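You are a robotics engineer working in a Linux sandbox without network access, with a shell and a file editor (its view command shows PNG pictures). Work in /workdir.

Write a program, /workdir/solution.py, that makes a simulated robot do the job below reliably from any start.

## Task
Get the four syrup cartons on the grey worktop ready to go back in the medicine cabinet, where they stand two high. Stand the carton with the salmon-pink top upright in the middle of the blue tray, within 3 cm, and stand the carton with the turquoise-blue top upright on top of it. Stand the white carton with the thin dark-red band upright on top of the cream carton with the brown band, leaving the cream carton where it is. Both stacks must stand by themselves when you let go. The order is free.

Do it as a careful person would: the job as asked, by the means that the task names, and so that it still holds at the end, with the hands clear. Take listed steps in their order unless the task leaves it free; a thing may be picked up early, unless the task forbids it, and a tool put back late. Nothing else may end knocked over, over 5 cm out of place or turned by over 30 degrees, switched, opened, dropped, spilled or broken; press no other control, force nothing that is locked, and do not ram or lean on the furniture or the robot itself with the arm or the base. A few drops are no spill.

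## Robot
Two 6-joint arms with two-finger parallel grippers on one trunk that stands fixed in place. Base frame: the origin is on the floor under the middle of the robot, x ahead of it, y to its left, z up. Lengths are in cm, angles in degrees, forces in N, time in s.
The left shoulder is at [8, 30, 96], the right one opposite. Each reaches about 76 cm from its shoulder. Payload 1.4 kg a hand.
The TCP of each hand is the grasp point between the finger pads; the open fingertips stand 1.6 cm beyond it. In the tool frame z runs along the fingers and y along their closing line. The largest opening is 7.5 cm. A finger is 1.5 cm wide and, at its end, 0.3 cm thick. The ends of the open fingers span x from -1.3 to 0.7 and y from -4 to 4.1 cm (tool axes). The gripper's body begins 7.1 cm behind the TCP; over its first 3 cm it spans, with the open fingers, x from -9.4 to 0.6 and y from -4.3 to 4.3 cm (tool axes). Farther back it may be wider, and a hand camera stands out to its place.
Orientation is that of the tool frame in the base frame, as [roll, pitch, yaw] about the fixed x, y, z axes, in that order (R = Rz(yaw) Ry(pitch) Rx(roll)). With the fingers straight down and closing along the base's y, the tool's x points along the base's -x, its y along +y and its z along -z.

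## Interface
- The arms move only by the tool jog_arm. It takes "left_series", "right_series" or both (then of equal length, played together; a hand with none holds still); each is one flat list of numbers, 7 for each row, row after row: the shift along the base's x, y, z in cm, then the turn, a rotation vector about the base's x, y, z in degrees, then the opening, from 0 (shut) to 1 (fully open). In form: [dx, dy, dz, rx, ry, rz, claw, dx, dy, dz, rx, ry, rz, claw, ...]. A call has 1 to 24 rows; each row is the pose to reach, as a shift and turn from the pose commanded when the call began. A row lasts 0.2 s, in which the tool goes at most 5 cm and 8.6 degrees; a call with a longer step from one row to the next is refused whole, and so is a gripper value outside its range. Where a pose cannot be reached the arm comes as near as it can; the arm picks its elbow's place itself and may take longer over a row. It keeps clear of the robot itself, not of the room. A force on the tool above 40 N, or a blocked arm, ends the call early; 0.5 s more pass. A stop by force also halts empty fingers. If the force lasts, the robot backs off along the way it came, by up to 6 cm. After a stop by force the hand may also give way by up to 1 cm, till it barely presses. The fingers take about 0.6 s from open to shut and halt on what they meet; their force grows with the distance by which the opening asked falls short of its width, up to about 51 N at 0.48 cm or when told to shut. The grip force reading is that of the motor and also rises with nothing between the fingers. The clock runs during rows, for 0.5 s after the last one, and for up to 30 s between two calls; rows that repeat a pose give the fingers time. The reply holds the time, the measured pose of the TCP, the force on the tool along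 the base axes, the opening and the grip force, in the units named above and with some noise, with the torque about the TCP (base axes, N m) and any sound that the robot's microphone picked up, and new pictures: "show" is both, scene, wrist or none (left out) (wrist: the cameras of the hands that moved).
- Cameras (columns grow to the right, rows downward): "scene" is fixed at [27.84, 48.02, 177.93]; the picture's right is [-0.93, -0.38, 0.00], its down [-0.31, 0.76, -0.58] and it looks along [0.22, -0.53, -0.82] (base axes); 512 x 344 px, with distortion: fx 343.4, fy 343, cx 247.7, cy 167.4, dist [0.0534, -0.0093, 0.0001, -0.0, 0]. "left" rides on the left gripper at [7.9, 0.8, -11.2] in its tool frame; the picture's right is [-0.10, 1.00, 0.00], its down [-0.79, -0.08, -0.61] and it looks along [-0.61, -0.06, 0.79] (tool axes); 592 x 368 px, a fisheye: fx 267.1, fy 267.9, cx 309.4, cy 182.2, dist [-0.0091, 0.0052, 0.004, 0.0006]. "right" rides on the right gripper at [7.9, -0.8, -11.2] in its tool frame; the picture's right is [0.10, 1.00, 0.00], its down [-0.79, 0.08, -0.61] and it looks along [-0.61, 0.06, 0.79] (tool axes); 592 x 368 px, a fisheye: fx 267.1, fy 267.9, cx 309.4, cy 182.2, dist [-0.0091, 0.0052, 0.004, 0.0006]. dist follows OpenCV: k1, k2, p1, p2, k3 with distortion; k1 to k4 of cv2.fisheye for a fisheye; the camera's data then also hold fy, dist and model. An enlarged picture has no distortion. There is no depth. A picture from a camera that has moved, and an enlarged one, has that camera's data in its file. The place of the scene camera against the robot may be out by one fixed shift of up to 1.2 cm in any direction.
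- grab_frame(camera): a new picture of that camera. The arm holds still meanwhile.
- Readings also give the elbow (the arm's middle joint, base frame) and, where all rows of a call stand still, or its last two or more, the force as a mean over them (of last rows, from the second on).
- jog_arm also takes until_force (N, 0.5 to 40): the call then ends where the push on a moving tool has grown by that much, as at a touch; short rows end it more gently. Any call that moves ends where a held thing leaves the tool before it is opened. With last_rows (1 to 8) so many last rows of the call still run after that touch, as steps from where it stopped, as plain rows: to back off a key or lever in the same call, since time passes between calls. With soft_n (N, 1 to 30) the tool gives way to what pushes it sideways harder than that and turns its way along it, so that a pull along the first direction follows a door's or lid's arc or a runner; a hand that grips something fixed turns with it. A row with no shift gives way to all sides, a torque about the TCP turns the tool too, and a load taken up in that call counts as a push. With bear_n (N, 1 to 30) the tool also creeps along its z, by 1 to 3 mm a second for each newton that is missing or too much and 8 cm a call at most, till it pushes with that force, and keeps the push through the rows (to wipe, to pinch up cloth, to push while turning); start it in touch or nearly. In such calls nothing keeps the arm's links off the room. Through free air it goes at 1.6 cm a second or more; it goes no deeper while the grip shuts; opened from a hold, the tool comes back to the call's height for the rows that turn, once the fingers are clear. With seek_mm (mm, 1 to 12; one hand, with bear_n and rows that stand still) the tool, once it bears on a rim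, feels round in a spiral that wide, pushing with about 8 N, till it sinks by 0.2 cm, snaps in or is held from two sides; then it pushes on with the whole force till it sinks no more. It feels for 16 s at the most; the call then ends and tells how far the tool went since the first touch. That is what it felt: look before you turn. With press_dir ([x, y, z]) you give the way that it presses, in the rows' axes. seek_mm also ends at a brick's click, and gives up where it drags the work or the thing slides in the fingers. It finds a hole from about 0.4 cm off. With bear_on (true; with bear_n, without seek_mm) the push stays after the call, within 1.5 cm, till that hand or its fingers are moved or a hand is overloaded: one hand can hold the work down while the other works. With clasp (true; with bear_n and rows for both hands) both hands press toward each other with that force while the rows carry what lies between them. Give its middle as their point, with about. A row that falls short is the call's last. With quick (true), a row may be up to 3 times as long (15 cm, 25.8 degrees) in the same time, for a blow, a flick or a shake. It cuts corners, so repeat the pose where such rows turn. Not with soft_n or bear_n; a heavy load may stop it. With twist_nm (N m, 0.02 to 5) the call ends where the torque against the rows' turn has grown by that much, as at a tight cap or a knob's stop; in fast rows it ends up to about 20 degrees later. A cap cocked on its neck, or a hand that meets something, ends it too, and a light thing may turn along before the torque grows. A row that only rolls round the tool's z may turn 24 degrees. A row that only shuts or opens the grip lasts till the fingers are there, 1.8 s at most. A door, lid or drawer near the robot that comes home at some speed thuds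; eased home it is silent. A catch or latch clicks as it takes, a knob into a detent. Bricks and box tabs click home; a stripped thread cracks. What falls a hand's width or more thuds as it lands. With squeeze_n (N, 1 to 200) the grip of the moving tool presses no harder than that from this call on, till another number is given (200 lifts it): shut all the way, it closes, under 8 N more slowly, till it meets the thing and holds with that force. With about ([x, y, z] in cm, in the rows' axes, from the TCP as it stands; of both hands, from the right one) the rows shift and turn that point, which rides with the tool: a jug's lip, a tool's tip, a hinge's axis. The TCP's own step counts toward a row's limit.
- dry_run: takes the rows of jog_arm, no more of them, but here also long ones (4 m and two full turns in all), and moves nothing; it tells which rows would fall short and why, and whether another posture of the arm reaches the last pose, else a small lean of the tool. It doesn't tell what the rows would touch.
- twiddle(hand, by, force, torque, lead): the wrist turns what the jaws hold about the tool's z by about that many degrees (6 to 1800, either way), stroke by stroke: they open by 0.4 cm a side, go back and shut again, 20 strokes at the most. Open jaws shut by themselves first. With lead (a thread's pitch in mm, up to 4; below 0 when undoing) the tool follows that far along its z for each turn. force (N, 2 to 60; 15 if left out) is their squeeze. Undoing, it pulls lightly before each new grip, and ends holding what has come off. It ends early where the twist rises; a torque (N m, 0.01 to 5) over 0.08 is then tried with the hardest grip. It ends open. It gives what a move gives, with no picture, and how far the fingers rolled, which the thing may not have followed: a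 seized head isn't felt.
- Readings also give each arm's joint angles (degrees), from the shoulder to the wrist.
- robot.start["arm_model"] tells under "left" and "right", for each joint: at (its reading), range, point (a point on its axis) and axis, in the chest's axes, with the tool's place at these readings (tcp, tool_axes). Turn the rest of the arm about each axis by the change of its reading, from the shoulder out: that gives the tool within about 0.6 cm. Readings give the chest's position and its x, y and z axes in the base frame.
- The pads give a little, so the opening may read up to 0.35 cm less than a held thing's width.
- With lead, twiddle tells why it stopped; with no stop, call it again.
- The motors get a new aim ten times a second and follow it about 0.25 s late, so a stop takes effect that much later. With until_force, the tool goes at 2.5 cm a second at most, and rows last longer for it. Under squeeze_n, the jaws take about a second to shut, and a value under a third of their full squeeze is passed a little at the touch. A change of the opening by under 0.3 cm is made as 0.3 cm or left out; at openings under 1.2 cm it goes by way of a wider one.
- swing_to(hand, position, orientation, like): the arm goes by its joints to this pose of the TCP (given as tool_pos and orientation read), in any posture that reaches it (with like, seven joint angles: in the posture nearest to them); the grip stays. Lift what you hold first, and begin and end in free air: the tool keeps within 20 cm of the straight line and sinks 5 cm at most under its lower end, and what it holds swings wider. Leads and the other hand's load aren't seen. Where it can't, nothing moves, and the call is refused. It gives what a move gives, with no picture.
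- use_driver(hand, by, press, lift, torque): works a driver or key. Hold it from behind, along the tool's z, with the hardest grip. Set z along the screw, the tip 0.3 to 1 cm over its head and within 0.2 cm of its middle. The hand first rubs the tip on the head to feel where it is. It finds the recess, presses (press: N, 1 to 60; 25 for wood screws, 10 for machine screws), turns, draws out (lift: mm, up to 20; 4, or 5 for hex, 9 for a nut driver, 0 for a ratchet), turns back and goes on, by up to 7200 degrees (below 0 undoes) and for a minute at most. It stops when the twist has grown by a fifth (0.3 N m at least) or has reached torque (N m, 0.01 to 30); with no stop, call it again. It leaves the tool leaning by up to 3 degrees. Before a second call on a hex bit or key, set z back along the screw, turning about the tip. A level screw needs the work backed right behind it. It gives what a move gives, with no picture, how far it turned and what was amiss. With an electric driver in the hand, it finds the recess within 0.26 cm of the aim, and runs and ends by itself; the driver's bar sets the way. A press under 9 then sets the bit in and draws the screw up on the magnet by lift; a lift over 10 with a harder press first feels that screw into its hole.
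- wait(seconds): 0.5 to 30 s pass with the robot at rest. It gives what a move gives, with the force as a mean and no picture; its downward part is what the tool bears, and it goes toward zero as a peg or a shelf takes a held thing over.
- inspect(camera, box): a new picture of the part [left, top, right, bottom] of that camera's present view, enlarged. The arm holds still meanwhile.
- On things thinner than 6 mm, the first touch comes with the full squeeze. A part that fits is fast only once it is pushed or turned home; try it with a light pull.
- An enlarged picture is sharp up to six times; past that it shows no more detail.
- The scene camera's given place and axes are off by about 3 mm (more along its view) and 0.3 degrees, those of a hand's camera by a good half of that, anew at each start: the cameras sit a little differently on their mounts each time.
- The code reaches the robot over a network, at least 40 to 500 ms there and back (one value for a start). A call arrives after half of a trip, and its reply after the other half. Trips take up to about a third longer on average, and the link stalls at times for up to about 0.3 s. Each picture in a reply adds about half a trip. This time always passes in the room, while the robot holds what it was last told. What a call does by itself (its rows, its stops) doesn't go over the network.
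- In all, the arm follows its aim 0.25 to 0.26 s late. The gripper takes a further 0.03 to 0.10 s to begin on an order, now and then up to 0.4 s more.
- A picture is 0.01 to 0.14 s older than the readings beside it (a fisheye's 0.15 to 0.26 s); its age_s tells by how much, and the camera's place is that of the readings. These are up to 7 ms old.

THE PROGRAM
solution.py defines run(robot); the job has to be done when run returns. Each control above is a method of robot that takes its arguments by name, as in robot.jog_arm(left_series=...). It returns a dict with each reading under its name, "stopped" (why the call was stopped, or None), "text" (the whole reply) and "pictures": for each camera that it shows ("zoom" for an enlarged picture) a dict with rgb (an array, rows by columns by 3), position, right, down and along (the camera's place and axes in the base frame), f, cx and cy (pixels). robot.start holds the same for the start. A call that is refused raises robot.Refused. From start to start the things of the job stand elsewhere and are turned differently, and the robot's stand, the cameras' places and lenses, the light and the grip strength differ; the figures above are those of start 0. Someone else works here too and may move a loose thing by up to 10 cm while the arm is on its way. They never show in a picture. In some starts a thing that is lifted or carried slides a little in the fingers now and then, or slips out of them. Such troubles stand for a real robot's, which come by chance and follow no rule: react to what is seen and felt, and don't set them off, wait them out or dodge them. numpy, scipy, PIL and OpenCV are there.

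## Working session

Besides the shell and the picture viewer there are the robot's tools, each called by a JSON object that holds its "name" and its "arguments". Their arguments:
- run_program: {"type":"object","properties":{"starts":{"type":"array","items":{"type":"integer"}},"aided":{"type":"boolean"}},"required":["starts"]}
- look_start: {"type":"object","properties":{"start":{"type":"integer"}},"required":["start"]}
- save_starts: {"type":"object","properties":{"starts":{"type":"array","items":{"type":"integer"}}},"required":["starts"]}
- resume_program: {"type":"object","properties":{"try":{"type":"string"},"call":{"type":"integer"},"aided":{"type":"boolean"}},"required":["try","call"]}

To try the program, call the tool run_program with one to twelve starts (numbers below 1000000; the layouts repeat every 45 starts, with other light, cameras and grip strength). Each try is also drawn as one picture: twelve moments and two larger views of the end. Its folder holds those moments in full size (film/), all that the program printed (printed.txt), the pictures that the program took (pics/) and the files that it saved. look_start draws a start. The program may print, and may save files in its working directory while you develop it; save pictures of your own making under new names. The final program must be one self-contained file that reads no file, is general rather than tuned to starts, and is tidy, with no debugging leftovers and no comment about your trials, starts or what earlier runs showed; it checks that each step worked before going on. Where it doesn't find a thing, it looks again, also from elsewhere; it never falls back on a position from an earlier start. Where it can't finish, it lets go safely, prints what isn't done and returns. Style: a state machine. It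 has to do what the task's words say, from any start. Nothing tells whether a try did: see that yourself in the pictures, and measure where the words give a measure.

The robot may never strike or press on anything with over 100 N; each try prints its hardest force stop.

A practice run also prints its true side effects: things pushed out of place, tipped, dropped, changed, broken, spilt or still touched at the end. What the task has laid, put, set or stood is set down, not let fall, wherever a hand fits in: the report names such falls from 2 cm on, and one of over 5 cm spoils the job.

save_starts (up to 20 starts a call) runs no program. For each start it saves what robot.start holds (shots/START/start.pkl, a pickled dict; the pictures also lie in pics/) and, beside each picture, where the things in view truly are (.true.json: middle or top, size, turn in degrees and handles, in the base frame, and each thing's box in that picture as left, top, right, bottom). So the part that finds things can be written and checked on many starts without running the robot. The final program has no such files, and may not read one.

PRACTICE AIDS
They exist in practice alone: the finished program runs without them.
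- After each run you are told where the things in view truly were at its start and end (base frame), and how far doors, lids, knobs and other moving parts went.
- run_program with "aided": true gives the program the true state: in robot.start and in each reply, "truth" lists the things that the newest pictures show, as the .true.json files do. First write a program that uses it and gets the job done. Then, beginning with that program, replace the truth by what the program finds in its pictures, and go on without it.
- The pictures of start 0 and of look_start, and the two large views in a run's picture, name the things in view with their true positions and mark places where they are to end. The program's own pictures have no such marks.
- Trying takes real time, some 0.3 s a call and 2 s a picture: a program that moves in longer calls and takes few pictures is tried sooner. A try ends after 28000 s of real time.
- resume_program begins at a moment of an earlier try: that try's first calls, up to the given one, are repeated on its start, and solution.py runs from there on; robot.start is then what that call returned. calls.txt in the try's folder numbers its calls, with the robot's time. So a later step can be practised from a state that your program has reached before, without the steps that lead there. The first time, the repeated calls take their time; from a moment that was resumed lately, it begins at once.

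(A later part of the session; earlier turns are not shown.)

View /workdir/runs/008_start29/film.png

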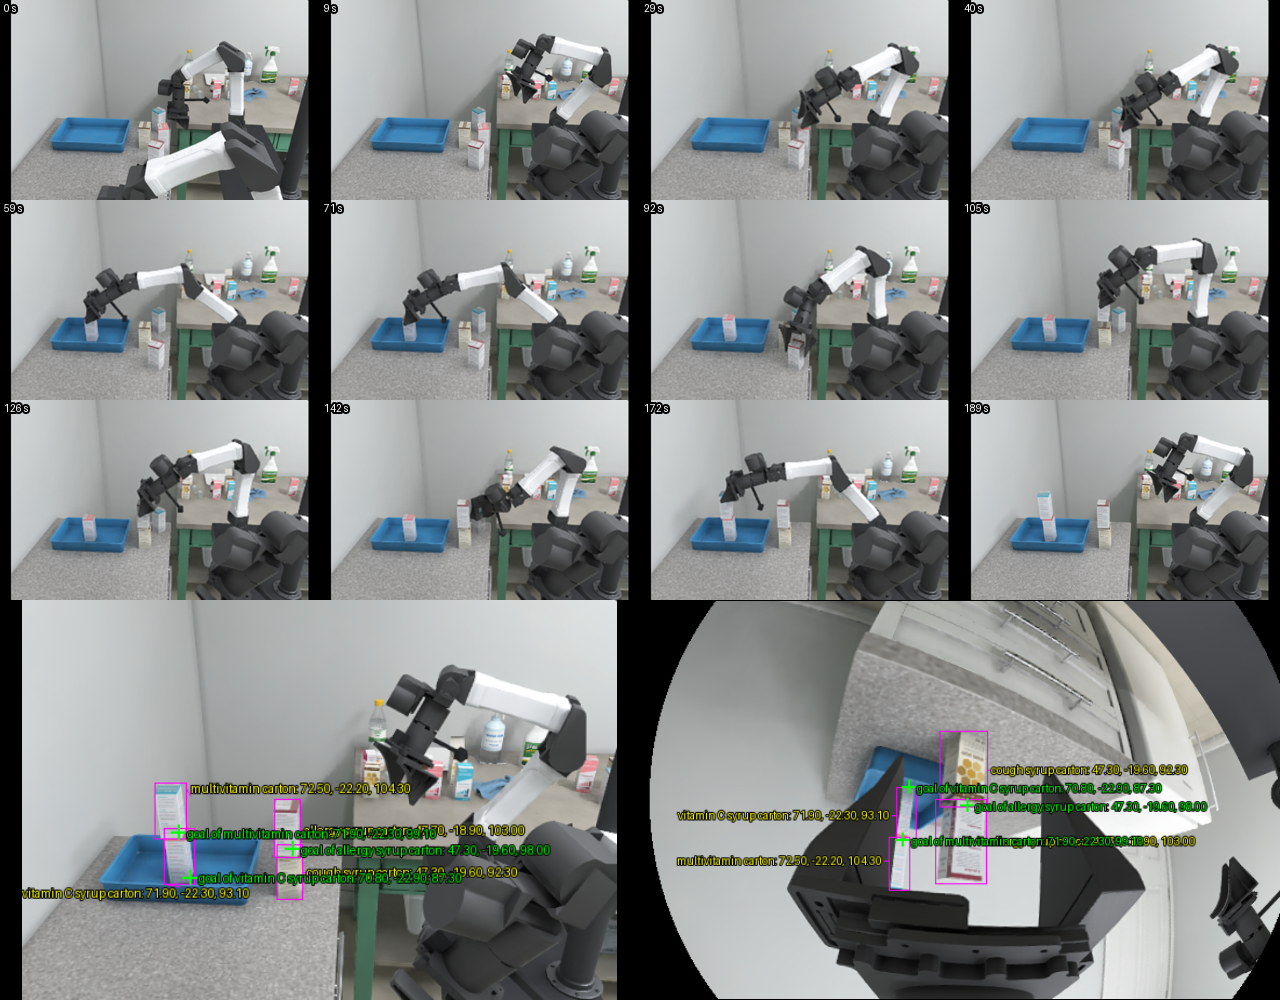

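```bash
cd /workdir; ls; ls src dev; wc -l src/*; cat src/a_head.py src/b_arm.py
```

```text
dev
pics
runs
shots
solution.py
src
start0
view
dev:
atlas.jpg
atlas.pkl
atlas1.py
atlas2.pkl
atlas2.py
atlas3.py
atlas4.py
atlas5.pkl
atlas5.py
atlas6.pkl
atlas6.py
build.py
carve.py
common.py
errfit.py
exp2.py
exp3.py
hand.pkl
handerr.py
handerr2.py
hooks.py
hull.pkl
lib0.py
plot.py
scene_err.pkl
sol.py
t35.py
t_fail.py
t_kin.py
t_plan.py
t_rank.py
t_rank2.py
t_rank3.py
t_route.py
t_search.py
t_tint.py
t_tray.py
t_tray2.py
views.pkl
views5.pkl

src:
a_head.py
b_arm.py
c_vision.py
d_belief.py
e_plan.py
f_rig.py
g_job.py
vision0.py
  115 src/a_head.py
   75 src/b_arm.py
  288 src/c_vision.py
  104 src/d_belief.py
  268 src/e_plan.py
  165 src/f_rig.py
  111 src/g_job.py
  114 src/vision0.py
 1240 total
"""Stack four syrup cartons two high: pink in the tray with turquoise on it, white on cream.

The cartons are found by matching their print, the tray by its outline. One Kalman filter holds
their poses together with the errors of the scene camera and of the arms' readings. A planner picks
the hand, grip and order of work, and a state machine carries out and checks each step.

Lengths are in cm, angles in degrees; poses are 4 x 4 matrices in the base frame.
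"""
import base64
from dataclasses import dataclass
from itertools import product

import cv2
import numpy as np
from scipy.linalg import block_diag
from scipy.optimize import least_squares
from scipy.spatial import Delaunay
from scipy.spatial.transform import Rotation

WORKTOP = 87.0
SIZES = {"pink": (4.4, 11.4), "turquoise": (4.5, 11.0), "white": (4.6, 10.7), "cream": (4.7, 10.7)}
HALF = {name: np.array([w, w, h]) / 2 for name, (w, h) in SIZES.items()}
HALF["tray"] = np.array([15.0, 9.5, 2.5])
TRAY_FLOOR = 0.3
GOALS = {"pink": "tray", "turquoise": "pink", "white": "cream"}
SIDES = {"left": 1, "right": -1}
UP = np.array([0.0, 0.0, 1.0])


# ---------------------------------------------------------------- geometry

def unit(v):
    return v / (np.linalg.norm(v, axis=-1, keepdims=True) + 1e-12)


def turn(vector):
    """Rotation matrices of rotation vectors."""
    vector = np.asarray(vector, float)
    matrices = Rotation.from_rotvec(vector.reshape(-1, 3), degrees=True).as_matrix()
    return matrices.reshape(*vector.shape, 3)


def frame(position=(0, 0, 0), rotation=np.eye(3)):
    pose = np.zeros((*np.broadcast_shapes(np.shape(position)[:-1], rotation.shape[:-2]), 4, 4))
    pose[..., :3, :3], pose[..., :3, 3], pose[..., 3, 3] = rotation, position, 1
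    return pose


def spin(axis, angle):
    """Poses turned about the x (0), y (1) or z (2) axis."""
    return frame(rotation=turn(np.multiply.outer(angle, np.eye(3)[axis])))


def apply(pose, points):
    """Points (n x 3, or any shape for a single pose) carried by poses."""
    if pose.ndim == 2:
        return points @ pose[:3, :3].T + pose[:3, 3]
    return points @ pose[..., :3, :3].swapaxes(-1, -2) + pose[..., None, :3, 3]


def offset(start, end):
    """Shift and rotation vector, along the base axes, that lead from start to end."""
    rotation = end[..., :3, :3] @ start[..., :3, :3].swapaxes(-1, -2)
    vector = Rotation.from_matrix(rotation.reshape(-1, 3, 3)).as_rotvec(degrees=True)
    shift = end[..., :3, 3] - start[..., :3, 3]
    return np.concatenate([shift, vector.reshape(shift.shape)], -1)


def moved(pose, by):
    by = np.asarray(by, float)
    return frame(pose[..., :3, 3] + by[..., :3], turn(by[..., 3:]) @ pose[..., :3, :3])


def raised(pose, height):
    return frame(np.multiply.outer(height, UP)) @ pose


def tilt(pose):
    return np.degrees(np.arccos(np.clip(pose[..., 2, 2], -1, 1)))


def apart(a, b):
    """Horizontal distance of two poses."""
    return np.linalg.norm(a[..., :2, 3] - b[..., :2, 3], axis=-1)


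def lowest(pose, half):
    """Height of a box's lowest corner."""
    return pose[..., 2, 3] - np.abs(pose[..., 2, :3]) @ half


def lattice(half):
    """A box's corners and the middles of its edges and faces."""
    return np.array(list(product((-1, 0, 1), repeat=3))) * half


def box_distance(points, pose, half):
    beyond = np.abs((points - pose[:3, 3].astype(points.dtype)) @ pose[:3, :3].astype(points.dtype))
    beyond -= half.astype(points.dtype)
    outside = np.maximum(beyond, 0)
    deepest = np.maximum(np.maximum(beyond[..., 0], beyond[..., 1]), beyond[..., 2])
    return np.sqrt(np.einsum("...i,...i", outside, outside)) + np.minimum(deepest, 0)


def strokes(poses, step):
    """A path cut into calls of rows, each easing in and out; a degree counts as 0.6 cm."""
    legs = offset(poses[:-1], poses[1:])
    marks = np.cumsum(np.r_[0, np.linalg.norm(legs * [1, 1, 1, 0.6, 0.6, 0.6], axis=1) + 1e-6])
    rows = 1.5 * marks[-1] / step
    calls = int(np.ceil(rows / 22))
    rows = int(np.ceil(rows / calls))
    share = np.arange(calls)[:, None] + np.sin(np.arange(1, rows + 1) / rows * np.pi / 2) ** 2
    place = np.interp(share / calls * marks[-1], marks, np.arange(len(poses)))
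    leg = np.minimum(place.astype(int), len(legs) - 1)
    return moved(poses[leg], legs[leg] * (place - leg)[..., None])

# ---------------------------------------------------------------- the arms

UPPER_ARM, FOREARM, WRIST_LINK, ELBOW_STRAIGHT = 26.4, 25.224, 7.4, 13.76
TCP_FROM_WRIST = np.array([4.4, 0.0, 16.63])
JOINT_LIMITS = np.array([[-100, -80, 18.0, -84, -83, -112], [100, 115, 165, 84, 83, 112]])
OPENING = 7.5


def arm_base(side):
    return np.array([6.0, 30.0 * SIDES[side], 96.0])


def links(side, q):
    """Shoulder, elbow, forearm's end and wrist centre."""
    azimuth = np.radians(q[..., :1])
    out = np.concatenate([np.cos(azimuth), np.sin(azimuth), 0 * azimuth], -1)
    points = [arm_base(side) + 2 * out]
    leans = np.cumsum(q[..., 1:4], -1) - [0, ELBOW_STRAIGHT, 0]
    for length, lean in zip((UPPER_ARM, FOREARM, WRIST_LINK), np.moveaxis(np.radians(leans), -1, 0)):
        points.append(points[-1] + length * (out * np.sin(lean)[..., None] + UP * np.cos(lean)[..., None]))
    return np.stack(points, -2)


def forward(side, q):
    wrist = spin(2, q[..., 0]) @ spin(1, q[..., 1:4].sum(-1)) @ spin(0, -q[..., 4]) @ spin(2, q[..., 5])
    return frame(links(side, q)[..., 3, :]) @ wrist @ frame(TCP_FROM_WRIST)


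def inverse(side, pose):
    """Joint angles for tool poses, and by how many cm the arm could stretch further."""
    x, y, z = np.moveaxis(pose[..., :3, :3], -1, 0)
    wrist = pose[..., :3, 3] - pose[..., :3, :3] @ TCP_FROM_WRIST - arm_base(side)
    out = unit(wrist * [1, 1, 0])
    across = np.cross(UP, out)
    lean = np.arctan2((z * out).sum(-1), z[..., 2])
    reach = (wrist * out).sum(-1) - 2 - WRIST_LINK * np.sin(lean)
    height = wrist[..., 2] - WRIST_LINK * np.cos(lean)
    span = np.hypot(reach, height)
    bend = np.arccos(np.clip((span ** 2 - UPPER_ARM ** 2 - FOREARM ** 2) / (2 * UPPER_ARM * FOREARM), -1, 1))
    shoulder = np.arctan2(reach, height) - np.arctan2(FOREARM * np.sin(bend), UPPER_ARM + FOREARM * np.cos(bend))
    elbow = bend + np.radians(ELBOW_STRAIGHT)
    pitch = (lean - shoulder - elbow + np.pi) % (2 * np.pi) - np.pi
    swing = np.arcsin(np.clip((z * across).sum(-1), -1, 1))
    roll = np.arctan2((x * across).sum(-1), (y * across).sum(-1))
    q = np.stack([np.arctan2(out[..., 1], out[..., 0]), shoulder, elbow, pitch, swing, roll], -1)
    return np.degrees(q), UPPER_ARM + FOREARM - span


def tool_axes(pitch, yaw):
    """The tool at the origin with a level closing line, pointing to yaw and down by pitch."""
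    return spin(2, yaw) @ spin(1, 90 + np.asarray(pitch, float))


def hand_spheres(side, opening):
    """Fingers, body and camera stalk as spheres (x, y, z, radius) in the tool frame."""
    finger = [(0.3, 1.3, 0.3), (-0.5, 1.1, 0.3), (0.3, 0.2, 0.45), (-0.9, 0, 0.45), (0.3, -1.3, 0.75),
              (-1.5, -1.3, 0.75), (0.2, -3, 1.1), (-2.2, -3, 1.1), (-0.2, -5, 1.5), (-3, -5, 1.5),
              (-5.5, -5.6, 1.4), (-8, -6.2, 1.3)]
    lens = 0.85 * SIDES[side]
    return np.array([(x, s * (opening / 2 + r), z, r) for x, z, r in finger for s in (-1, 1)]
                    + [(x, y, -8.3, 1.8) for x in (-1.1, -4.4, -7.7) for y in (-2.6, 0, 2.6)]
                    + [(-4.4, 0, z, 3.2) for z in (-11.5, -14, -16.6, -19.5)] + [(-10, 0, -16.6, 3.8)]
                    + [(x, lens * x / 8.5, -12.2, 0.7) for x in np.arange(-0.5, 7.1, 1.25)]
                    + [(8.55, lens, -12.15, 1.5)])


def arm_spheres(side, pose, opening):
    """Centres and radii of spheres that cover the hand and the arm, for tool poses."""
    hand = hand_spheres(side, opening)
    shoulder, elbow, end, _ = np.moveaxis(links(side, inverse(side, pose)[0]), -2, 0)
    chain = [a + t * (b - a) for a, b in ((end, elbow), (elbow, shoulder)) for t in np.arange(5) / 5]
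    radii = np.r_[hand[:, 3], np.tile([4.5, 3.6, 3.6, 3.6, 4], 2)]
    return np.concatenate([apply(pose, hand[:, :3]), np.stack(chain, -2)], -2), radii
```

```bash
cd /workdir; cat src/c_vision.py src/d_belief.py
```

```text
# ---------------------------------------------------------------- vision

TEXELS = 8
FIELD = np.array([[27.0, -58.0], [96.0, 36.0]])
RANDOM = np.random.default_rng(0)
PRINT_SHEET = """
@@ATLAS@@
"""


def opponent(rgb):
    """Log brightness and two log colour contrasts: a change of light only adds to them."""
    return np.log(rgb.astype(np.float32) + 10) @ np.float32([[0.33, 1, -0.5], [0.34, -1, -0.5], [0.33, 0, 1]])


def blur(image, sigma):
    return cv2.GaussianBlur(image, (0, 0), sigma, borderType=cv2.BORDER_CONSTANT)


class View:
    """A picture with its camera's pose and a mask of the pixels that nothing hides."""

    def __init__(self, camera, picture):
        axes = np.column_stack([picture["right"], picture["down"], picture["along"]])
        self.camera, self.picture = camera, picture
        self.pose = self.given = frame(picture["position"], Rotation.from_matrix(axes).as_matrix())
        self.image = opponent(picture["rgb"])
        tints = self.image[::4, ::4, 1:].reshape(-1, 2)
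        self.image[..., 1:] -= np.median([(0, 0), *tints[np.abs(tints).max(1) < 0.3]], axis=0)
        self.smoothed = {0: self.image}
        self.cover([], [])

    @property
    def eye(self):
        return self.pose[:3, 3]

    def distance(self, points):
        return np.linalg.norm(points - self.eye, axis=-1)

    def pixels(self, points):
        lens = self.picture
        local = (points - self.eye).astype(np.float32) @ self.pose[:3, :3].astype(np.float32)
        radius = np.hypot(local[..., 0], local[..., 1]) + 1e-6
        if lens.get("model") == "fisheye":
            ray, terms = np.minimum(np.arctan2(radius, local[..., 2]), 1.5), lens["dist"][3::-1]
        else:
            ray, terms = np.minimum(radius / np.maximum(local[..., 2], 1e-3), 2), lens.get("dist", [0, 0])[1::-1]
        scale = ray * np.polyval(np.float32([*terms, 1]), ray * ray) / radius
        focal, centre = np.float32([[lens["f"], lens.get("fy", lens["f"])], [lens["cx"], lens["cy"]]])
        return local[..., :2] * scale[..., None] * focal + centre

    def cover(self, spheres, boxes, depth=np.inf):
        """Mask the picture's rim and the spheres and boxes that are nearer than depth."""
        height, width = self.image.shape[:2]
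        self.free = np.pad(np.ones((height - 4, width - 4), np.uint8), 2)
        if self.picture.get("model") == "fisheye":
            rows, columns = np.ogrid[:height, :width]
            self.free &= np.hypot(columns - self.picture["cx"], rows - self.picture["cy"]) < 1.08 * self.picture["f"]
        for centres, radii in spheres:
            ahead = (centres - self.eye) @ self.pose[:3, 2]
            near = (self.distance(centres) < depth) & (ahead > radii + 3)
            sizes = radii * self.picture["f"] / self.distance(centres)
            for spot, size in zip(self.pixels(centres)[near], sizes[near]):
                cv2.circle(self.free, spot.astype(int).tolist(), int(size) + 1, 0, -1)
        for pose, half in boxes:
            outline = apply(pose, lattice(half))
            if self.distance(pose[:3, 3]) < depth and ((outline - self.eye) @ self.pose[:3, 2]).min() > 1:
                cv2.fillConvexPoly(self.free, cv2.convexHull(self.pixels(outline).astype(np.int32)), 0)

    def sample(self, points, spacing):
        """Colours at a 2-D array of points, smoothed to suit their spacing, and which of them show."""
        spots = self.pixels(points)
        step = spacing * self.picture["f"] / self.distance(points[::3, ::3].mean((0, 1)))
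        level = int(round(2 * np.log2(max(step, 1))))
        if level not in self.smoothed:
            self.smoothed[level] = cv2.GaussianBlur(self.image, (0, 0), 0.4 * 2 ** (level / 2))
        colours = cv2.remap(self.smoothed[level], spots, None, cv2.INTER_LINEAR)
        return colours, cv2.remap(self.free, spots, None, cv2.INTER_NEAREST) > 0


class Face:
    """One printed face of a carton: points on it, in the carton's frame, and their colours."""

    def __init__(self, half, normal, down, rgb):
        self.normal, self.down = np.array(normal, float), np.array(down, float)
        self.right = np.cross(self.normal, self.down)
        self.centre = self.normal * half
        self.size = 2 * np.abs([self.right, self.down]) @ half
        self.pitch = self.size / rgb.shape[1::-1]
        across, along = np.meshgrid(*(np.arange(n) - (n - 1) / 2 for n in rgb.shape[1::-1]))
        points = self.centre + np.stack([across, along], -1) * self.pitch @ [self.right, self.down]
        self.points, self.colours = points[1:-1, 1:-1], opponent(rgb)[1:-1, 1:-1]

    def dots(self, spacing):
        shape = np.rint(self.size / spacing).astype(int).tolist()
        return [cv2.resize(a, shape, interpolation=cv2.INTER_AREA).reshape(-1, 3) for a in (self.points, self.colours)]

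    def facing(self, pose, eye):
        return (unit(eye - pose[..., :3, 3] - pose[..., :3, :3] @ self.centre) * (pose[..., :3, :3] @ self.normal)).sum(-1)


def read_prints():
    """Each carton's faces, from a sheet that holds its side, back, front and top."""
    sheet = cv2.imdecode(np.frombuffer(base64.b64decode(PRINT_SHEET), np.uint8), cv2.IMREAD_COLOR)[..., ::-1]
    prints = {}
    for name, strip in zip(SIZES, np.split(sheet, len(SIZES), axis=1)):
        side, back, front, top = np.split(strip, 4, axis=1)
        walls = (((1, 0, 0), side), ((0, 1, 0), back), ((-1, 0, 0), side), ((0, -1, 0), front))
        prints[name] = [Face(HALF[name], normal, -UP, rgb) for normal, rgb in walls]
        prints[name].append(Face(HALF[name], UP, (1, 0, 0), top[:top.shape[1]]))
    return prints


PRINTS = read_prints()


def proposals(view, name, rest):
    """Poses on the worktop, all lying like rest, whose upper face matches a plan of the picture."""
    step, found = 0.4, []
    face = max(PRINTS[name], key=lambda face: rest[2, :3] @ face.normal)
    grid = field(step)
    plan, free = view.sample(grid + UP * apply(rest, face.centre)[2], step)
    plan -= plan.mean((0, 1))
    points, colours = face.dots(step)
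    colours -= colours.mean(0)
    contrast = (colours ** 2).sum(1).mean()
    for pose in spin(2, np.arange(0, 360, 12)) @ rest:
        cells = np.rint(apply(pose, points)[:, 1::-1] / step).astype(int)
        radius = np.abs(cells).max()
        kernel = np.zeros((2 * radius + 1, 2 * radius + 1, 4), np.float32)
        np.add.at(kernel, tuple(cells.T + radius), np.c_[colours, np.ones(len(cells))] / len(cells))
        match = sum(cv2.filter2D(plan[..., i], -1, kernel[..., i]) for i in range(3))
        variance = (cv2.filter2D(plan ** 2, -1, kernel[..., 3]) - cv2.filter2D(plan, -1, kernel[..., 3]) ** 2).sum(2)
        score = match / np.sqrt(variance + 0.15 * contrast)
        score *= free & (score >= cv2.dilate(score, np.ones((3, 3))))
        found.append(frame(grid.reshape(-1, 3)[np.argsort(-score.ravel())[:100]]) @ pose)
    return np.concatenate(found)


def likeness(view, name, poses, spacing=0.5):
    """How well each pose explains the picture (at most 1), and the area in cm2 that it would show."""
    score, area = np.zeros((2, len(poses)))
    for face in PRINTS[name]:
        facing = face.facing(poses, view.eye)
        shown = facing > 0.2
        if not shown.any():
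            continue
        points, colours = face.dots(spacing)
        seen, free = view.sample(apply(poses[shown], points), spacing)
        share = np.float32(free / (free.sum(1, keepdims=True) + 1e-6))[:, None]
        a, b = ((x - share @ x) * np.float32([1, 5, 5]) for x in (seen, colours))
        aa, bb, ab = ((share @ (x * y)).sum((1, 2)) for x, y in ((a, a), (b, b), (a, b)))
        tint = ((share @ (seen - colours))[:, 0, 1:] ** 2).sum(1)
        weight = facing[shown] * free.mean(1) * face.size.prod()
        score[shown] += weight * 2 * ab / (aa + bb + 15 * tint + 2e-3)
        area[shown] += weight
    return score / (area + 10), area


def scatter(poses, spread, count):
    """Random poses round the given ones; spread is a covariance matrix."""
    steps = RANDOM.multivariate_normal(np.zeros(6), spread, (count, len(poses)))
    return np.concatenate([poses, moved(poses, steps).reshape(-1, 4, 4)])


def sift(view, name, poses, spread, keep):
    """The best few separate poses that random steps lead to from many candidates."""
    for count, shrink in ((100, 1), (30, 0.25)):
        poses = scatter(poses[np.argsort(-likeness(view, name, poses)[0])[:count]], spread * shrink, 8)
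    poses, best = poses[np.argsort(-likeness(view, name, poses, 0.4)[0])], []
    while len(poses) and len(best) < keep:
        best.append(poses[0])
        poses = poses[apart(poses[0], poses) > 4]
    return np.array(best)


@dataclass
class Fit:
    """A measured pose with its information matrix, the matched share and the matched area."""
    pose: np.ndarray
    information: np.ndarray
    slope: np.ndarray
    quality: float
    area: float

    @property
    def good(self):
        return self.quality > 0.5 and self.area > 4


def compare(view, name, pose, scale):
    """Hold a carton's print against the picture, in details of about the given size."""
    fit, total = Fit(pose, np.zeros((6, 6)), np.zeros(6), 0, 0), 1e-6
    fine, wide = scale * TEXELS, 2.5 * scale * TEXELS + 2
    for face in PRINTS[name]:
        facing = face.facing(pose, view.eye)
        if facing < 0.2:
            continue
        points = apply(pose, face.points)
        seen, free = view.sample(points, 1 / TEXELS)
        if free.mean() < 0.08:
            continue
        mask = np.dstack([np.float32(free)] * 3)
        fine_mask, wide_mask = blur(mask, fine) + 1e-4, blur(mask, wide) + 1e-4
        a, b = (blur(x * mask, fine) / fine_mask - blur(x * mask, wide) / wide_mask for x in (seen, face.colours))
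        products = np.dstack([(x * y).sum(2) for x, y in ((a, a), (b, b), (a, b))])
        aa, bb, ab = np.moveaxis(blur(products * mask, wide) / wide_mask, 2, 0)
        gain = np.sqrt((aa + 1e-5) / (bb + 1e-5))
        match = ab / np.sqrt((aa + 2e-5) * (bb + 2e-5)) * np.minimum(1, np.minimum(4 * gain, 2.5 / gain))
        match = np.clip(match, 0, 1) ** 2
        worth = free * bb / (bb + 3e-4) * face.pitch.prod() * facing
        weight = worth * match / (1.08 - match) / (bb + 3e-4) / (12 * scale ** 2)
        down, right, normal = np.array([face.down, face.right, face.normal]) @ pose[:3, :3].T
        rise = (np.gradient(b, face.pitch[1], axis=0)[..., None] * down
                + np.gradient(b, face.pitch[0], axis=1)[..., None] * right)
        rays = points - view.eye
        rise -= rise @ (rays / (rays @ normal)[..., None])[..., None] * normal
        levers = np.radians(points - pose[:3, 3])[:, :, None]
        jacobian = np.concatenate([rise, np.cross(levers, rise)], -1).reshape(-1, 6)
        weighted = jacobian.T * np.repeat(weight.ravel(), 3)
        fit.information += weighted @ jacobian
        fit.slope += weighted @ (b - a / gain[..., None]).ravel()
        fit.area += (worth * match).sum()
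        total += worth.sum()
    fit.quality = fit.area / total
    return fit


def refine(view, name, pose, expected, spread):
    """Fit a carton's pose from coarse to fine, drawn toward the expected one."""
    prior = np.linalg.inv(spread)
    for scale in (0.45, 0.25, 0.13):
        for _ in range(5):
            fit = compare(view, name, pose, scale)
            step = np.linalg.solve(fit.information + prior, fit.slope - prior @ offset(expected, pose))
            size = np.abs(step * [1, 1, 1, 0.08, 0.08, 0.08]).max() / scale
            pose = moved(pose, step / max(1, size / 1.5))
            if size < 0.08:
                break
    return fit


def tray_outline():
    """Points round the tray's rim and foot, whose corners are rounded."""
    angles = np.radians(np.arange(7.5, 360, 15))
    way = np.stack([np.cos(angles), np.sin(angles), 0 * angles], 1)
    return np.concatenate([np.sign(way) * (HALF["tray"] - 0.9 - inset) + 0.9 * way + UP * height
                           for inset, height in ((0, 2.5), (0, 1), (0.75, -2.5))])


def fit_tray(view, expected=None):
    """Fit the tray to the widths of the blue patch; what is hidden can only make them smaller."""
    blue = (view.image[..., 2] > 0.12) & (view.image[..., 2] - view.image[..., 1] > 0.5) & (view.free > 0)
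    blue = cv2.morphologyEx(np.uint8(blue), cv2.MORPH_OPEN, np.ones((3, 3)))
    spots = field(1.0) + UP * (WORKTOP + HALF["tray"][2])
    _, patches = cv2.connectedComponents(cv2.dilate(blue, np.ones((5, 5))))
    labels = cv2.remap(np.float32(patches * blue), view.pixels(spots), None, cv2.INTER_NEAREST).astype(int)
    areas = np.bincount(labels.ravel(), labels.ravel() > 0)
    if areas.max() < 150:
        return None
    angles = np.radians(np.arange(0, 360, 5))
    ways = np.array([np.cos(angles), np.sin(angles)])
    widths = (np.argwhere(np.isin(patches * blue, np.flatnonzero(areas > 60)))[:, ::-1] @ ways).max(0) - 0.7
    centre, outline = spots[labels == areas.argmax()].mean(0), tray_outline()

    def placed(x):
        return frame([x[0], x[1], centre[2]]) @ spin(2, x[2])

    def misfit(x):
        error = (view.pixels(apply(placed(x), outline)) @ ways).max(0) - widths
        return error * view.distance(centre) / view.picture["f"]

    guesses = [[*centre[:2], yaw] for yaw in (0, 45, 90, 135)]
    if expected is not None:
        guesses.append([*expected[:2, 3], offset(np.eye(4), expected)[5]])
    best = min((least_squares(misfit, guess, loss="cauchy", f_scale=0.25, x_scale=[1, 1, 4], diff_step=1e-3)
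                for guess in guesses), key=lambda result: result.cost)
    information = np.zeros((6, 6))
    information[np.ix_([0, 1, 5], [0, 1, 5])] = 2 * best.jac.T @ best.jac
    return Fit(placed(best.x), information, np.zeros(6), np.mean(np.abs(best.fun) < 0.4), areas.max())


def field(step):
    """A grid of points over the part of the room where the worktop may be, at height zero."""
    x, y = np.meshgrid(*(np.arange(low, high, step) for low, high in FIELD.T))
    return np.dstack([x, y, np.zeros_like(x)])


# ---------------------------------------------------------------- belief

SCENE_SIGMA = np.array([0.55, 0.55, 0.55, 0.2, 0.2, 0.2])
JOINT_SIGMA = np.array([1.0, 1.0, 2.0, 3.0, 3.0, 4.0])
WANDER_SIGMA = np.array([0.15, 0.15, 0.15, 0.35, 0.35, 0.35])
RESTING = np.array([1.0, 1.0, 0.03, 0.1, 0.1, 6.0])
IN_HAND = np.array([0.5, 0.4, 0.5, 2.5, 4.0, 2.5])


class Belief:
    """Kalman filter over the things' poses and the errors of the scene camera and of the arms.

    An arm's error is an offset of each joint, a shift of its base, and a small rest that wanders
    as it moves. A held carton's pose is kept in the frame of the tool.
    """

    def __init__(self):
        arm = np.r_[JOINT_SIGMA, [0.3] * 3, WANDER_SIGMA]
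        sigmas = {"scene": SCENE_SIGMA, **dict.fromkeys(SIDES, arm), **dict.fromkeys(HALF, RESTING)}
        ends = np.cumsum([len(sigma) for sigma in sigmas.values()])
        self.part = {key: np.arange(end - len(sigma), end) for (key, sigma), end in zip(sigmas.items(), ends)}
        self.state, self.spread = np.zeros(ends[-1]), np.diag(np.concatenate(list(sigmas.values())) ** 2)
        self.read, self.anchor, self.holder = {}, {}, {}

    def loosen(self, index, sigma, memory=1.0):
        self.state[index] *= memory
        self.spread[index] *= memory
        self.spread[:, index] *= memory
        self.spread[index, index] += np.square(sigma)

    def arm_read(self, side, pose):
        way = offset(self.read.get(side, pose), pose)
        memory = np.exp(-np.linalg.norm(way[:3]) / 25 - np.linalg.norm(way[3:]) / 60)
        fresh = np.sqrt(1 - memory ** 2)
        self.loosen(self.part[side][9:], fresh * WANDER_SIGMA, memory)
        self.loosen(self.part[side][:6], fresh * 0.1 * JOINT_SIGMA)
        for name, holder in self.holder.items():
            if holder == side:
                self.loosen(self.part[name], fresh * 0.2 * IN_HAND)
        self.read[side] = pose

    def put(self, name, pose, sigma, holder=None):
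        """Start afresh on a thing, at rest or in a hand."""
        self.anchor[name] = np.linalg.inv(self.tool(holder)) @ pose if holder else pose
        self.holder[name] = holder
        self.loosen(self.part[name], sigma, 0)

    def forget(self, name):
        self.anchor.pop(name, None)
        self.holder.pop(name, None)

    def tool(self, side, state=None, read=None):
        """Where the tool truly is when it is read at a pose."""
        error = (self.state if state is None else state)[..., self.part[side]]
        read = self.read[side] if read is None else read
        q = inverse(side, read)[0]
        pose = forward(side, q + error[..., :6]) @ np.linalg.inv(forward(side, q)) @ read
        return frame(error[..., 6:9]) @ pose @ moved(np.eye(4), error[..., 9:])

    def reading_for(self, side, poses):
        read = poses
        for _ in range(4):
            read = moved(read, offset(self.tool(side, read=read), poses))
        return read

    def pose(self, name, state=None):
        state = self.state if state is None else state
        pose = moved(self.anchor[name], state[..., self.part[name]])
        return self.tool(self.holder[name], state) @ pose if self.holder[name] else pose

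    def world(self):
        return {name: self.pose(name) for name in self.anchor}

    def camera(self, view, state=None):
        state = self.state if state is None else state
        if view.camera == "scene":
            return moved(view.given, state[..., self.part["scene"]])
        return self.tool(view.camera, state) @ np.linalg.inv(self.read[view.camera]) @ view.given

    def expect(self, view, name):
        """Where a thing should appear in a view, how that depends on the state, and its covariance."""
        states = self.state + 1e-3 * np.eye(len(self.state) + 1, len(self.state), -1)
        cameras = self.camera(view, states)
        poses = cameras[0] @ np.linalg.inv(cameras) @ self.pose(name, states)
        jacobian = offset(poses[0], poses[1:]).T / 1e-3
        return poses[0], jacobian, jacobian @ self.spread @ jacobian.T

    def take(self, view, name, fit):
        """Take a measurement in, unless it is too far from what was expected."""
        expected, jacobian, spread = self.expect(view, name)
        ray = expected[:3, 3] - view.eye
        floor = block_diag((0.05 + 0.0005 * np.linalg.norm(ray)) ** 2 * np.eye(3) + 0.006 ** 2 * np.outer(ray, ray),
                           0.5 ** 2 * np.eye(3))
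        gain = np.linalg.solve(np.eye(6) + fit.information @ (floor + spread), fit.information)
        error = offset(expected, fit.pose)
        if error @ gain @ error > 40:
            return False
        cross = self.spread @ jacobian.T
        self.state += cross @ gain @ error
        self.spread -= cross @ gain @ cross.T
        self.spread = (self.spread + self.spread.T) / 2
        return True
```

```bash
cd /workdir; cat src/e_plan.py
```

```text
# ---------------------------------------------------------------- planning

PARKED = {side: frame([24, 31 * sign, 106]) @ tool_axes(60, -25 * sign) for side, sign in SIDES.items()}
QUARTERS = spin(2, np.arange(0, 360, 90))
EXTRA_MOVE = 12.0
NO_WAY = 1e3


@dataclass
class Move:
    """Carry a carton: grip is the tool in its frame, target its pose as it touches down."""
    cost: float
    name: str
    side: str
    grip: np.ndarray
    target: np.ndarray
    support: str | None

    def outcome(self, world):
        return {**world, self.name: upright(self.target, self.name, surface(world, self.support))}


def upright(pose, name, height):
    """The carton stood up on a surface of that height, on the spot where its foot is."""
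    foot = apply(pose, -UP * HALF[name])
    yaw = np.degrees(np.arctan2(pose[1, 0] - pose[0, 1], pose[0, 0] + pose[1, 1]))
    return frame([*foot[:2], height + HALF[name][2]]) @ spin(2, yaw)


def surface(world, support):
    if support in SIZES:
        return world[support][2, 3] + HALF[support][2]
    return WORKTOP + (TRAY_FLOOR if support == "tray" else 0)


def stands_on(world, name, support, within):
    pose = world[name]
    return (tilt(pose) < 5 and apart(pose, world[support]) < within
            and abs(lowest(pose, HALF[name]) - surface(world, support)) < 1)


def finished(world):
    """The cartons that stand where they belong."""
    done = set()
    for name, support in GOALS.items():
        if name in world and support in world and (support in done or support not in GOALS):
            if stands_on(world, name, support, 2.8 if support == "tray" else 1.5):
                done.add(name)
    return done


def nearest_side(point):
    return "left" if point[1] > 0 else "right"


def tray_walls(tray):
    length, width, height = HALF["tray"]
    return [(tray @ frame(sign * np.array(place)), np.array(half)) for sign in (-1, 1) for place, half in (
        ([length - 0.5, 0, 0], [0.5, width, height]), ([0, width - 0.5, 0], [length, 0.5, height]))]


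def obstacles(world, side, *skip):
    """The boxes that an arm has to miss: cartons, the tray's walls and the other arm, parked."""
    other = (frame([10, -31 * SIDES[side], 110]), np.array([18.0, 7, 25]))
    return [(world[name], HALF[name]) for name in SIZES if name not in skip] + tray_walls(world["tray"]) + [other]


def gap(points, radii, boxes, floor=WORKTOP):
    """The least distance of each set of spheres from the boxes and the worktop."""
    points = np.float32(points)
    distance = points[..., 2] - floor
    for pose, half in boxes:
        distance = np.minimum(distance, box_distance(points, pose, half))
    return (distance - radii).min(-1)


def shortfall(value, wanted):
    return np.maximum(wanted - value, 0) ** 2


def joint_room(q):
    """Degrees to the nearest stop; the stretched elbow's is left to the slack."""
    return np.minimum(np.delete(q - JOINT_LIMITS[0], 2, -1).min(-1), (JOINT_LIMITS[1] - q).min(-1))


def drawn_in(side, tools, slack=0.1):
    """The tool poses, drawn back between the fingers as far as the arm's length demands."""
    back = unit(np.cross(UP, tools[..., :3, 1]))
    for _ in range(6):
        tools = frame(1.2 * np.maximum(slack - inverse(side, tools)[1], 0)[..., None] * back) @ tools
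    return tools


def lifted(side, tools, heights):
    return drawn_in(side, raised(tools, heights))


def grip_table(name):
    """Grips from behind a carton's x axis, as tool poses in its frame, and what each costs."""
    pitch, short, below = np.array(list(product((3, 7, 11, 15, 20, 25, 32, 42, 55, 70), (0, 0.6, 1.2), (1.5, 2.5, 3.5)))).T
    grips = frame(np.c_[-short, 0 * short, HALF[name][2] - below]) @ tool_axes(pitch, 0)
    return grips, 2 * short ** 2 + 0.3 * (3.5 - below) ** 2 + ((pitch - 32) / 35) ** 2


def stance_costs(side, name, poses, grips, boxes):
    """The cost of holding a carton at each pose by each grip, and of rising from there."""
    tools = poses[:, None] @ grips
    q, slack = inverse(side, tools)
    room = np.minimum(joint_room(q), joint_room(inverse(side, raised(tools, 8))[0]))
    ok = (slack > 0.15) & (room > 4)
    costs = np.full(ok.shape, NO_WAY)
    if ok.any():
        rise = lifted(side, tools[ok], np.array([[0.0], [3.0], [7.0]]))
        foot = apply(rise @ np.linalg.inv(grips)[np.nonzero(ok)[1]], lattice(HALF[name])[::3])
        clear = np.minimum(gap(*arm_spheres(side, rise, 2 * HALF[name][0] + 0.9), boxes), gap(foot, -0.5, boxes, 0)).min(0)
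        costs[ok] = (3 * shortfall(clear, 2.6) + NO_WAY * (clear < 0.3) + shortfall(slack[ok], 1.5)
                     + 0.02 * shortfall(room[ok], 15) + (q[ok, 4] / 45) ** 2 + (q[ok, 5] / 70) ** 2)
    return costs


def goal_spots(world, name):
    """Places for a carton's foot and their costs; in the tray also some short of the middle."""
    support = GOALS[name]
    middle = np.array([*world[support][:2, 3], surface(world, support)])
    spots = [(middle, 0)]
    if support == "tray":
        way = unit((arm_base(nearest_side(middle)) - middle) * [1, 1, 0])
        spots += [(middle + short * turn(UP * angle) @ way, short ** 2)
                  for short, angle in ((1.2, 0), (2.3, 0), (2.3, -30), (2.3, 30))]
    return spots


def goal_poses(world, name, side, spot):
    """Ways to set a carton down on a spot: turned, and leaning back a little where reach is short."""
    way = spot - arm_base(side)
    yaws = np.degrees(np.arctan2(way[1], way[0])) + np.arange(-60, 61, 12)
    costs = np.zeros(len(yaws))
    if GOALS[name] in SIZES:
        square = offset(np.eye(4), world[GOALS[name]])[5]
        yaws = np.r_[yaws, square + np.arange(0, 360, 90)]
        costs = 1.5 * np.abs(np.sin(np.radians(2 * (yaws - square))))
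    leans, edge = np.array([0.0, 4, 8]), HALF[name] * [1, 0, 1]
    poses = frame(spot) @ spin(2, yaws)[:, None] @ frame(-edge * [1, 0, 0]) @ spin(1, -leans) @ frame(edge)
    return poses.reshape(-1, 4, 4), (costs[:, None] + 0.4 * leans + 0.1 * leans ** 2).ravel()


def takes(world, name, side, held):
    """The grips that a hand can get: the tool's poses in the turned carton, those turns, the costs."""
    if held:
        grips = QUARTERS.swapaxes(1, 2) @ held.grip
        best = np.argmax(grips[:, 1, 1], keepdims=True)
        return grips[best], QUARTERS[best], np.array([0 if side == held.side else NO_WAY])
    grips, own = grip_table(name)
    costs = stance_costs(side, name, world[name] @ QUARTERS, grips, obstacles(world, side, name))
    loaded = any(stands_on(world, other, name, 4) for other in SIZES)
    return grips, QUARTERS[costs.argmin(0)], costs.min(0) + own + NO_WAY * loaded


def moves_to(world, name, side, taken, targets, extra, support, most=100):
    """For each target pose that the hand can serve, the move with the cheapest grip."""
    best = [i for i in np.argsort(taken[2])[:most] if taken[2][i] < NO_WAY]
    if not best:
        return []
    grips, turns, costs = (column[best] for column in taken)
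    costs = costs + extra[:, None] + stance_costs(side, name, targets, grips, obstacles(world, side, name, support))
    return [Move(costs[i, k], name, side, turns[k] @ grips[k], targets[i] @ turns[k].T, support)
            for i, k in enumerate(costs.argmin(1)) if costs[i, k] < NO_WAY]


def cheapest(moves):
    return sorted(moves, key=lambda move: move.cost)


def goal_moves(world, name, held):
    """The best move onto each spot that would do as the carton's goal."""
    taken, found = {side: takes(world, name, side, held) for side in SIDES}, []
    for spot, cost in goal_spots(world, name):
        moves = []
        for side in SIDES:
            targets, extra = goal_poses(world, name, side, spot)
            moves += moves_to(world, name, side, taken[side], targets, extra + cost, GOALS[name])
        found += cheapest(moves)[:1]
    return found


def stop_moves(world, name, held, worktop):
    """Moves to a few free places on the worktop, from which the carton can be taken to its goal."""
    room = gap(worktop[:, None] + UP * 2, 3.2, [(world[other], HALF[other]) for other in HALF if other != name], 0)
    spots, room = worktop[room > 1] + UP * HALF[name][2], room[room > 1]
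    poses = (frame(spots)[:, None] @ spin(2, np.arange(-90, 91, 22.5))).reshape(-1, 4, 4)
    onward = nearest_side(world["cream" if name == "white" else "tray"][:3, 3])
    low_grip = frame([-0.6, 0, HALF[name][2] - 1.5]) @ tool_axes([11], 0)
    again = stance_costs(onward, name, (poses[:, None] @ QUARTERS).reshape(-1, 4, 4), low_grip,
                         obstacles(world, onward, name)).reshape(-1, 4).min(1)
    extra = EXTRA_MOVE + 0.2 * np.repeat(shortfall(room, 5), 9) + np.minimum(again, 20)
    moves, found = cheapest(move for side in SIDES for move in moves_to(
        world, name, side, takes(world, name, side, held), poses, extra, None, 12)), []
    while moves and len(found) < 3:
        found.append(moves[0])
        moves = [move for move in moves if apart(move.target, found[-1].target) > 8]
    return found


def search(world, worktop, stops, bound, held=None):
    """The cheapest list of moves, below the bound, that ends the job with that many stops at most."""
    done, best, moves = finished(world) - {held and held.name}, None, []
    if len(done) == len(GOALS):
        return []
    for name in [held.name] if held else [name for name in GOALS if name not in done]:
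        if GOALS[name] in done or GOALS[name] not in GOALS:
            moves += goal_moves(world, name, held)
        if stops and bound > EXTRA_MOVE:
            moves += stop_moves(world, name, held, worktop)
    for move in cheapest(moves):
        if move.cost < bound:
            rest = search(move.outcome(world), worktop, stops if move.support else stops - 1, bound - move.cost)
            if rest is not None:
                best = [move, *rest]
                bound = sum(step.cost for step in best) - 1
    return best


def plan(world, worktop, held=None):
    """The moves that end the job. Stops on the way are tried where the direct way is bad."""
    best, bound = None, NO_WAY
    for stops in range(3):
        best = search(world, worktop, stops, bound, held) or best
        bound = sum(move.cost for move in best) if best else NO_WAY
        if bound < 45 * (stops + 1):
            break
    return best


def known_worktop(world):
    """Places that are sure to be worktop, as they lie between the things that stand on it."""
    known = [world[name][:2, 3] for name in SIZES] + list(apply(world["tray"], lattice(HALF["tray"]))[:, :2])
    spots = field(3.0).reshape(-1, 3)
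    return spots[Delaunay(known).find_simplex(spots[:, :2]) >= 0] + UP * WORKTOP


def route(side, start, end, boxes, opening, load):
    """A path that rises from start, swings over by the joints and comes down on end, and its clearance.

    load holds the points of a carried carton in the tool frame.
    """
    def clearance(tools, floor):
        clear = gap(*arm_spheres(side, tools, opening), boxes)
        return np.minimum(clear, gap(apply(tools, load), 0, boxes, floor)) if len(load) else clear

    heights = np.r_[0:8:2, 8:33:3]
    joints = [np.clip(inverse(side, lifted(side, pose, heights))[0], *JOINT_LIMITS) for pose in (start, end)]
    rise, fall = forward(side, np.array(joints))
    swings = forward(side, np.linspace(joints[0][:, None], joints[1][None], 30))
    over = clearance(swings, WORKTOP).min(0)
    up, down = (np.minimum.accumulate(np.r_[9, clearance(column[1:], 0)]) for column in (rise, fall))
    ends = np.minimum.outer(up, down)
    costs = 0.1 * np.add.outer(heights, heights) + 2 * shortfall(over, 3.5) + shortfall(ends, 1.2)
    i, k = np.unravel_index(costs.argmin(), costs.shape)
    return np.concatenate([rise[:i], swings[:, i, k], fall[:k][::-1]]), min(over[i, k], ends[i, k] + 0.5)


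def finger_opening(side, name, tool, boxes):
    """The opening that leaves the fingers the most room between a carton and its neighbours."""
    width, column = 2 * HALF[name][0], lifted(side, tool, np.arange(0.0, 6))
    return max(np.arange(OPENING, width + 0.8, -0.2), key=lambda opening: min(
        (opening - width) / 2, gap(*arm_spheres(side, column, opening), boxes).min()) + 0.01 * opening)
```

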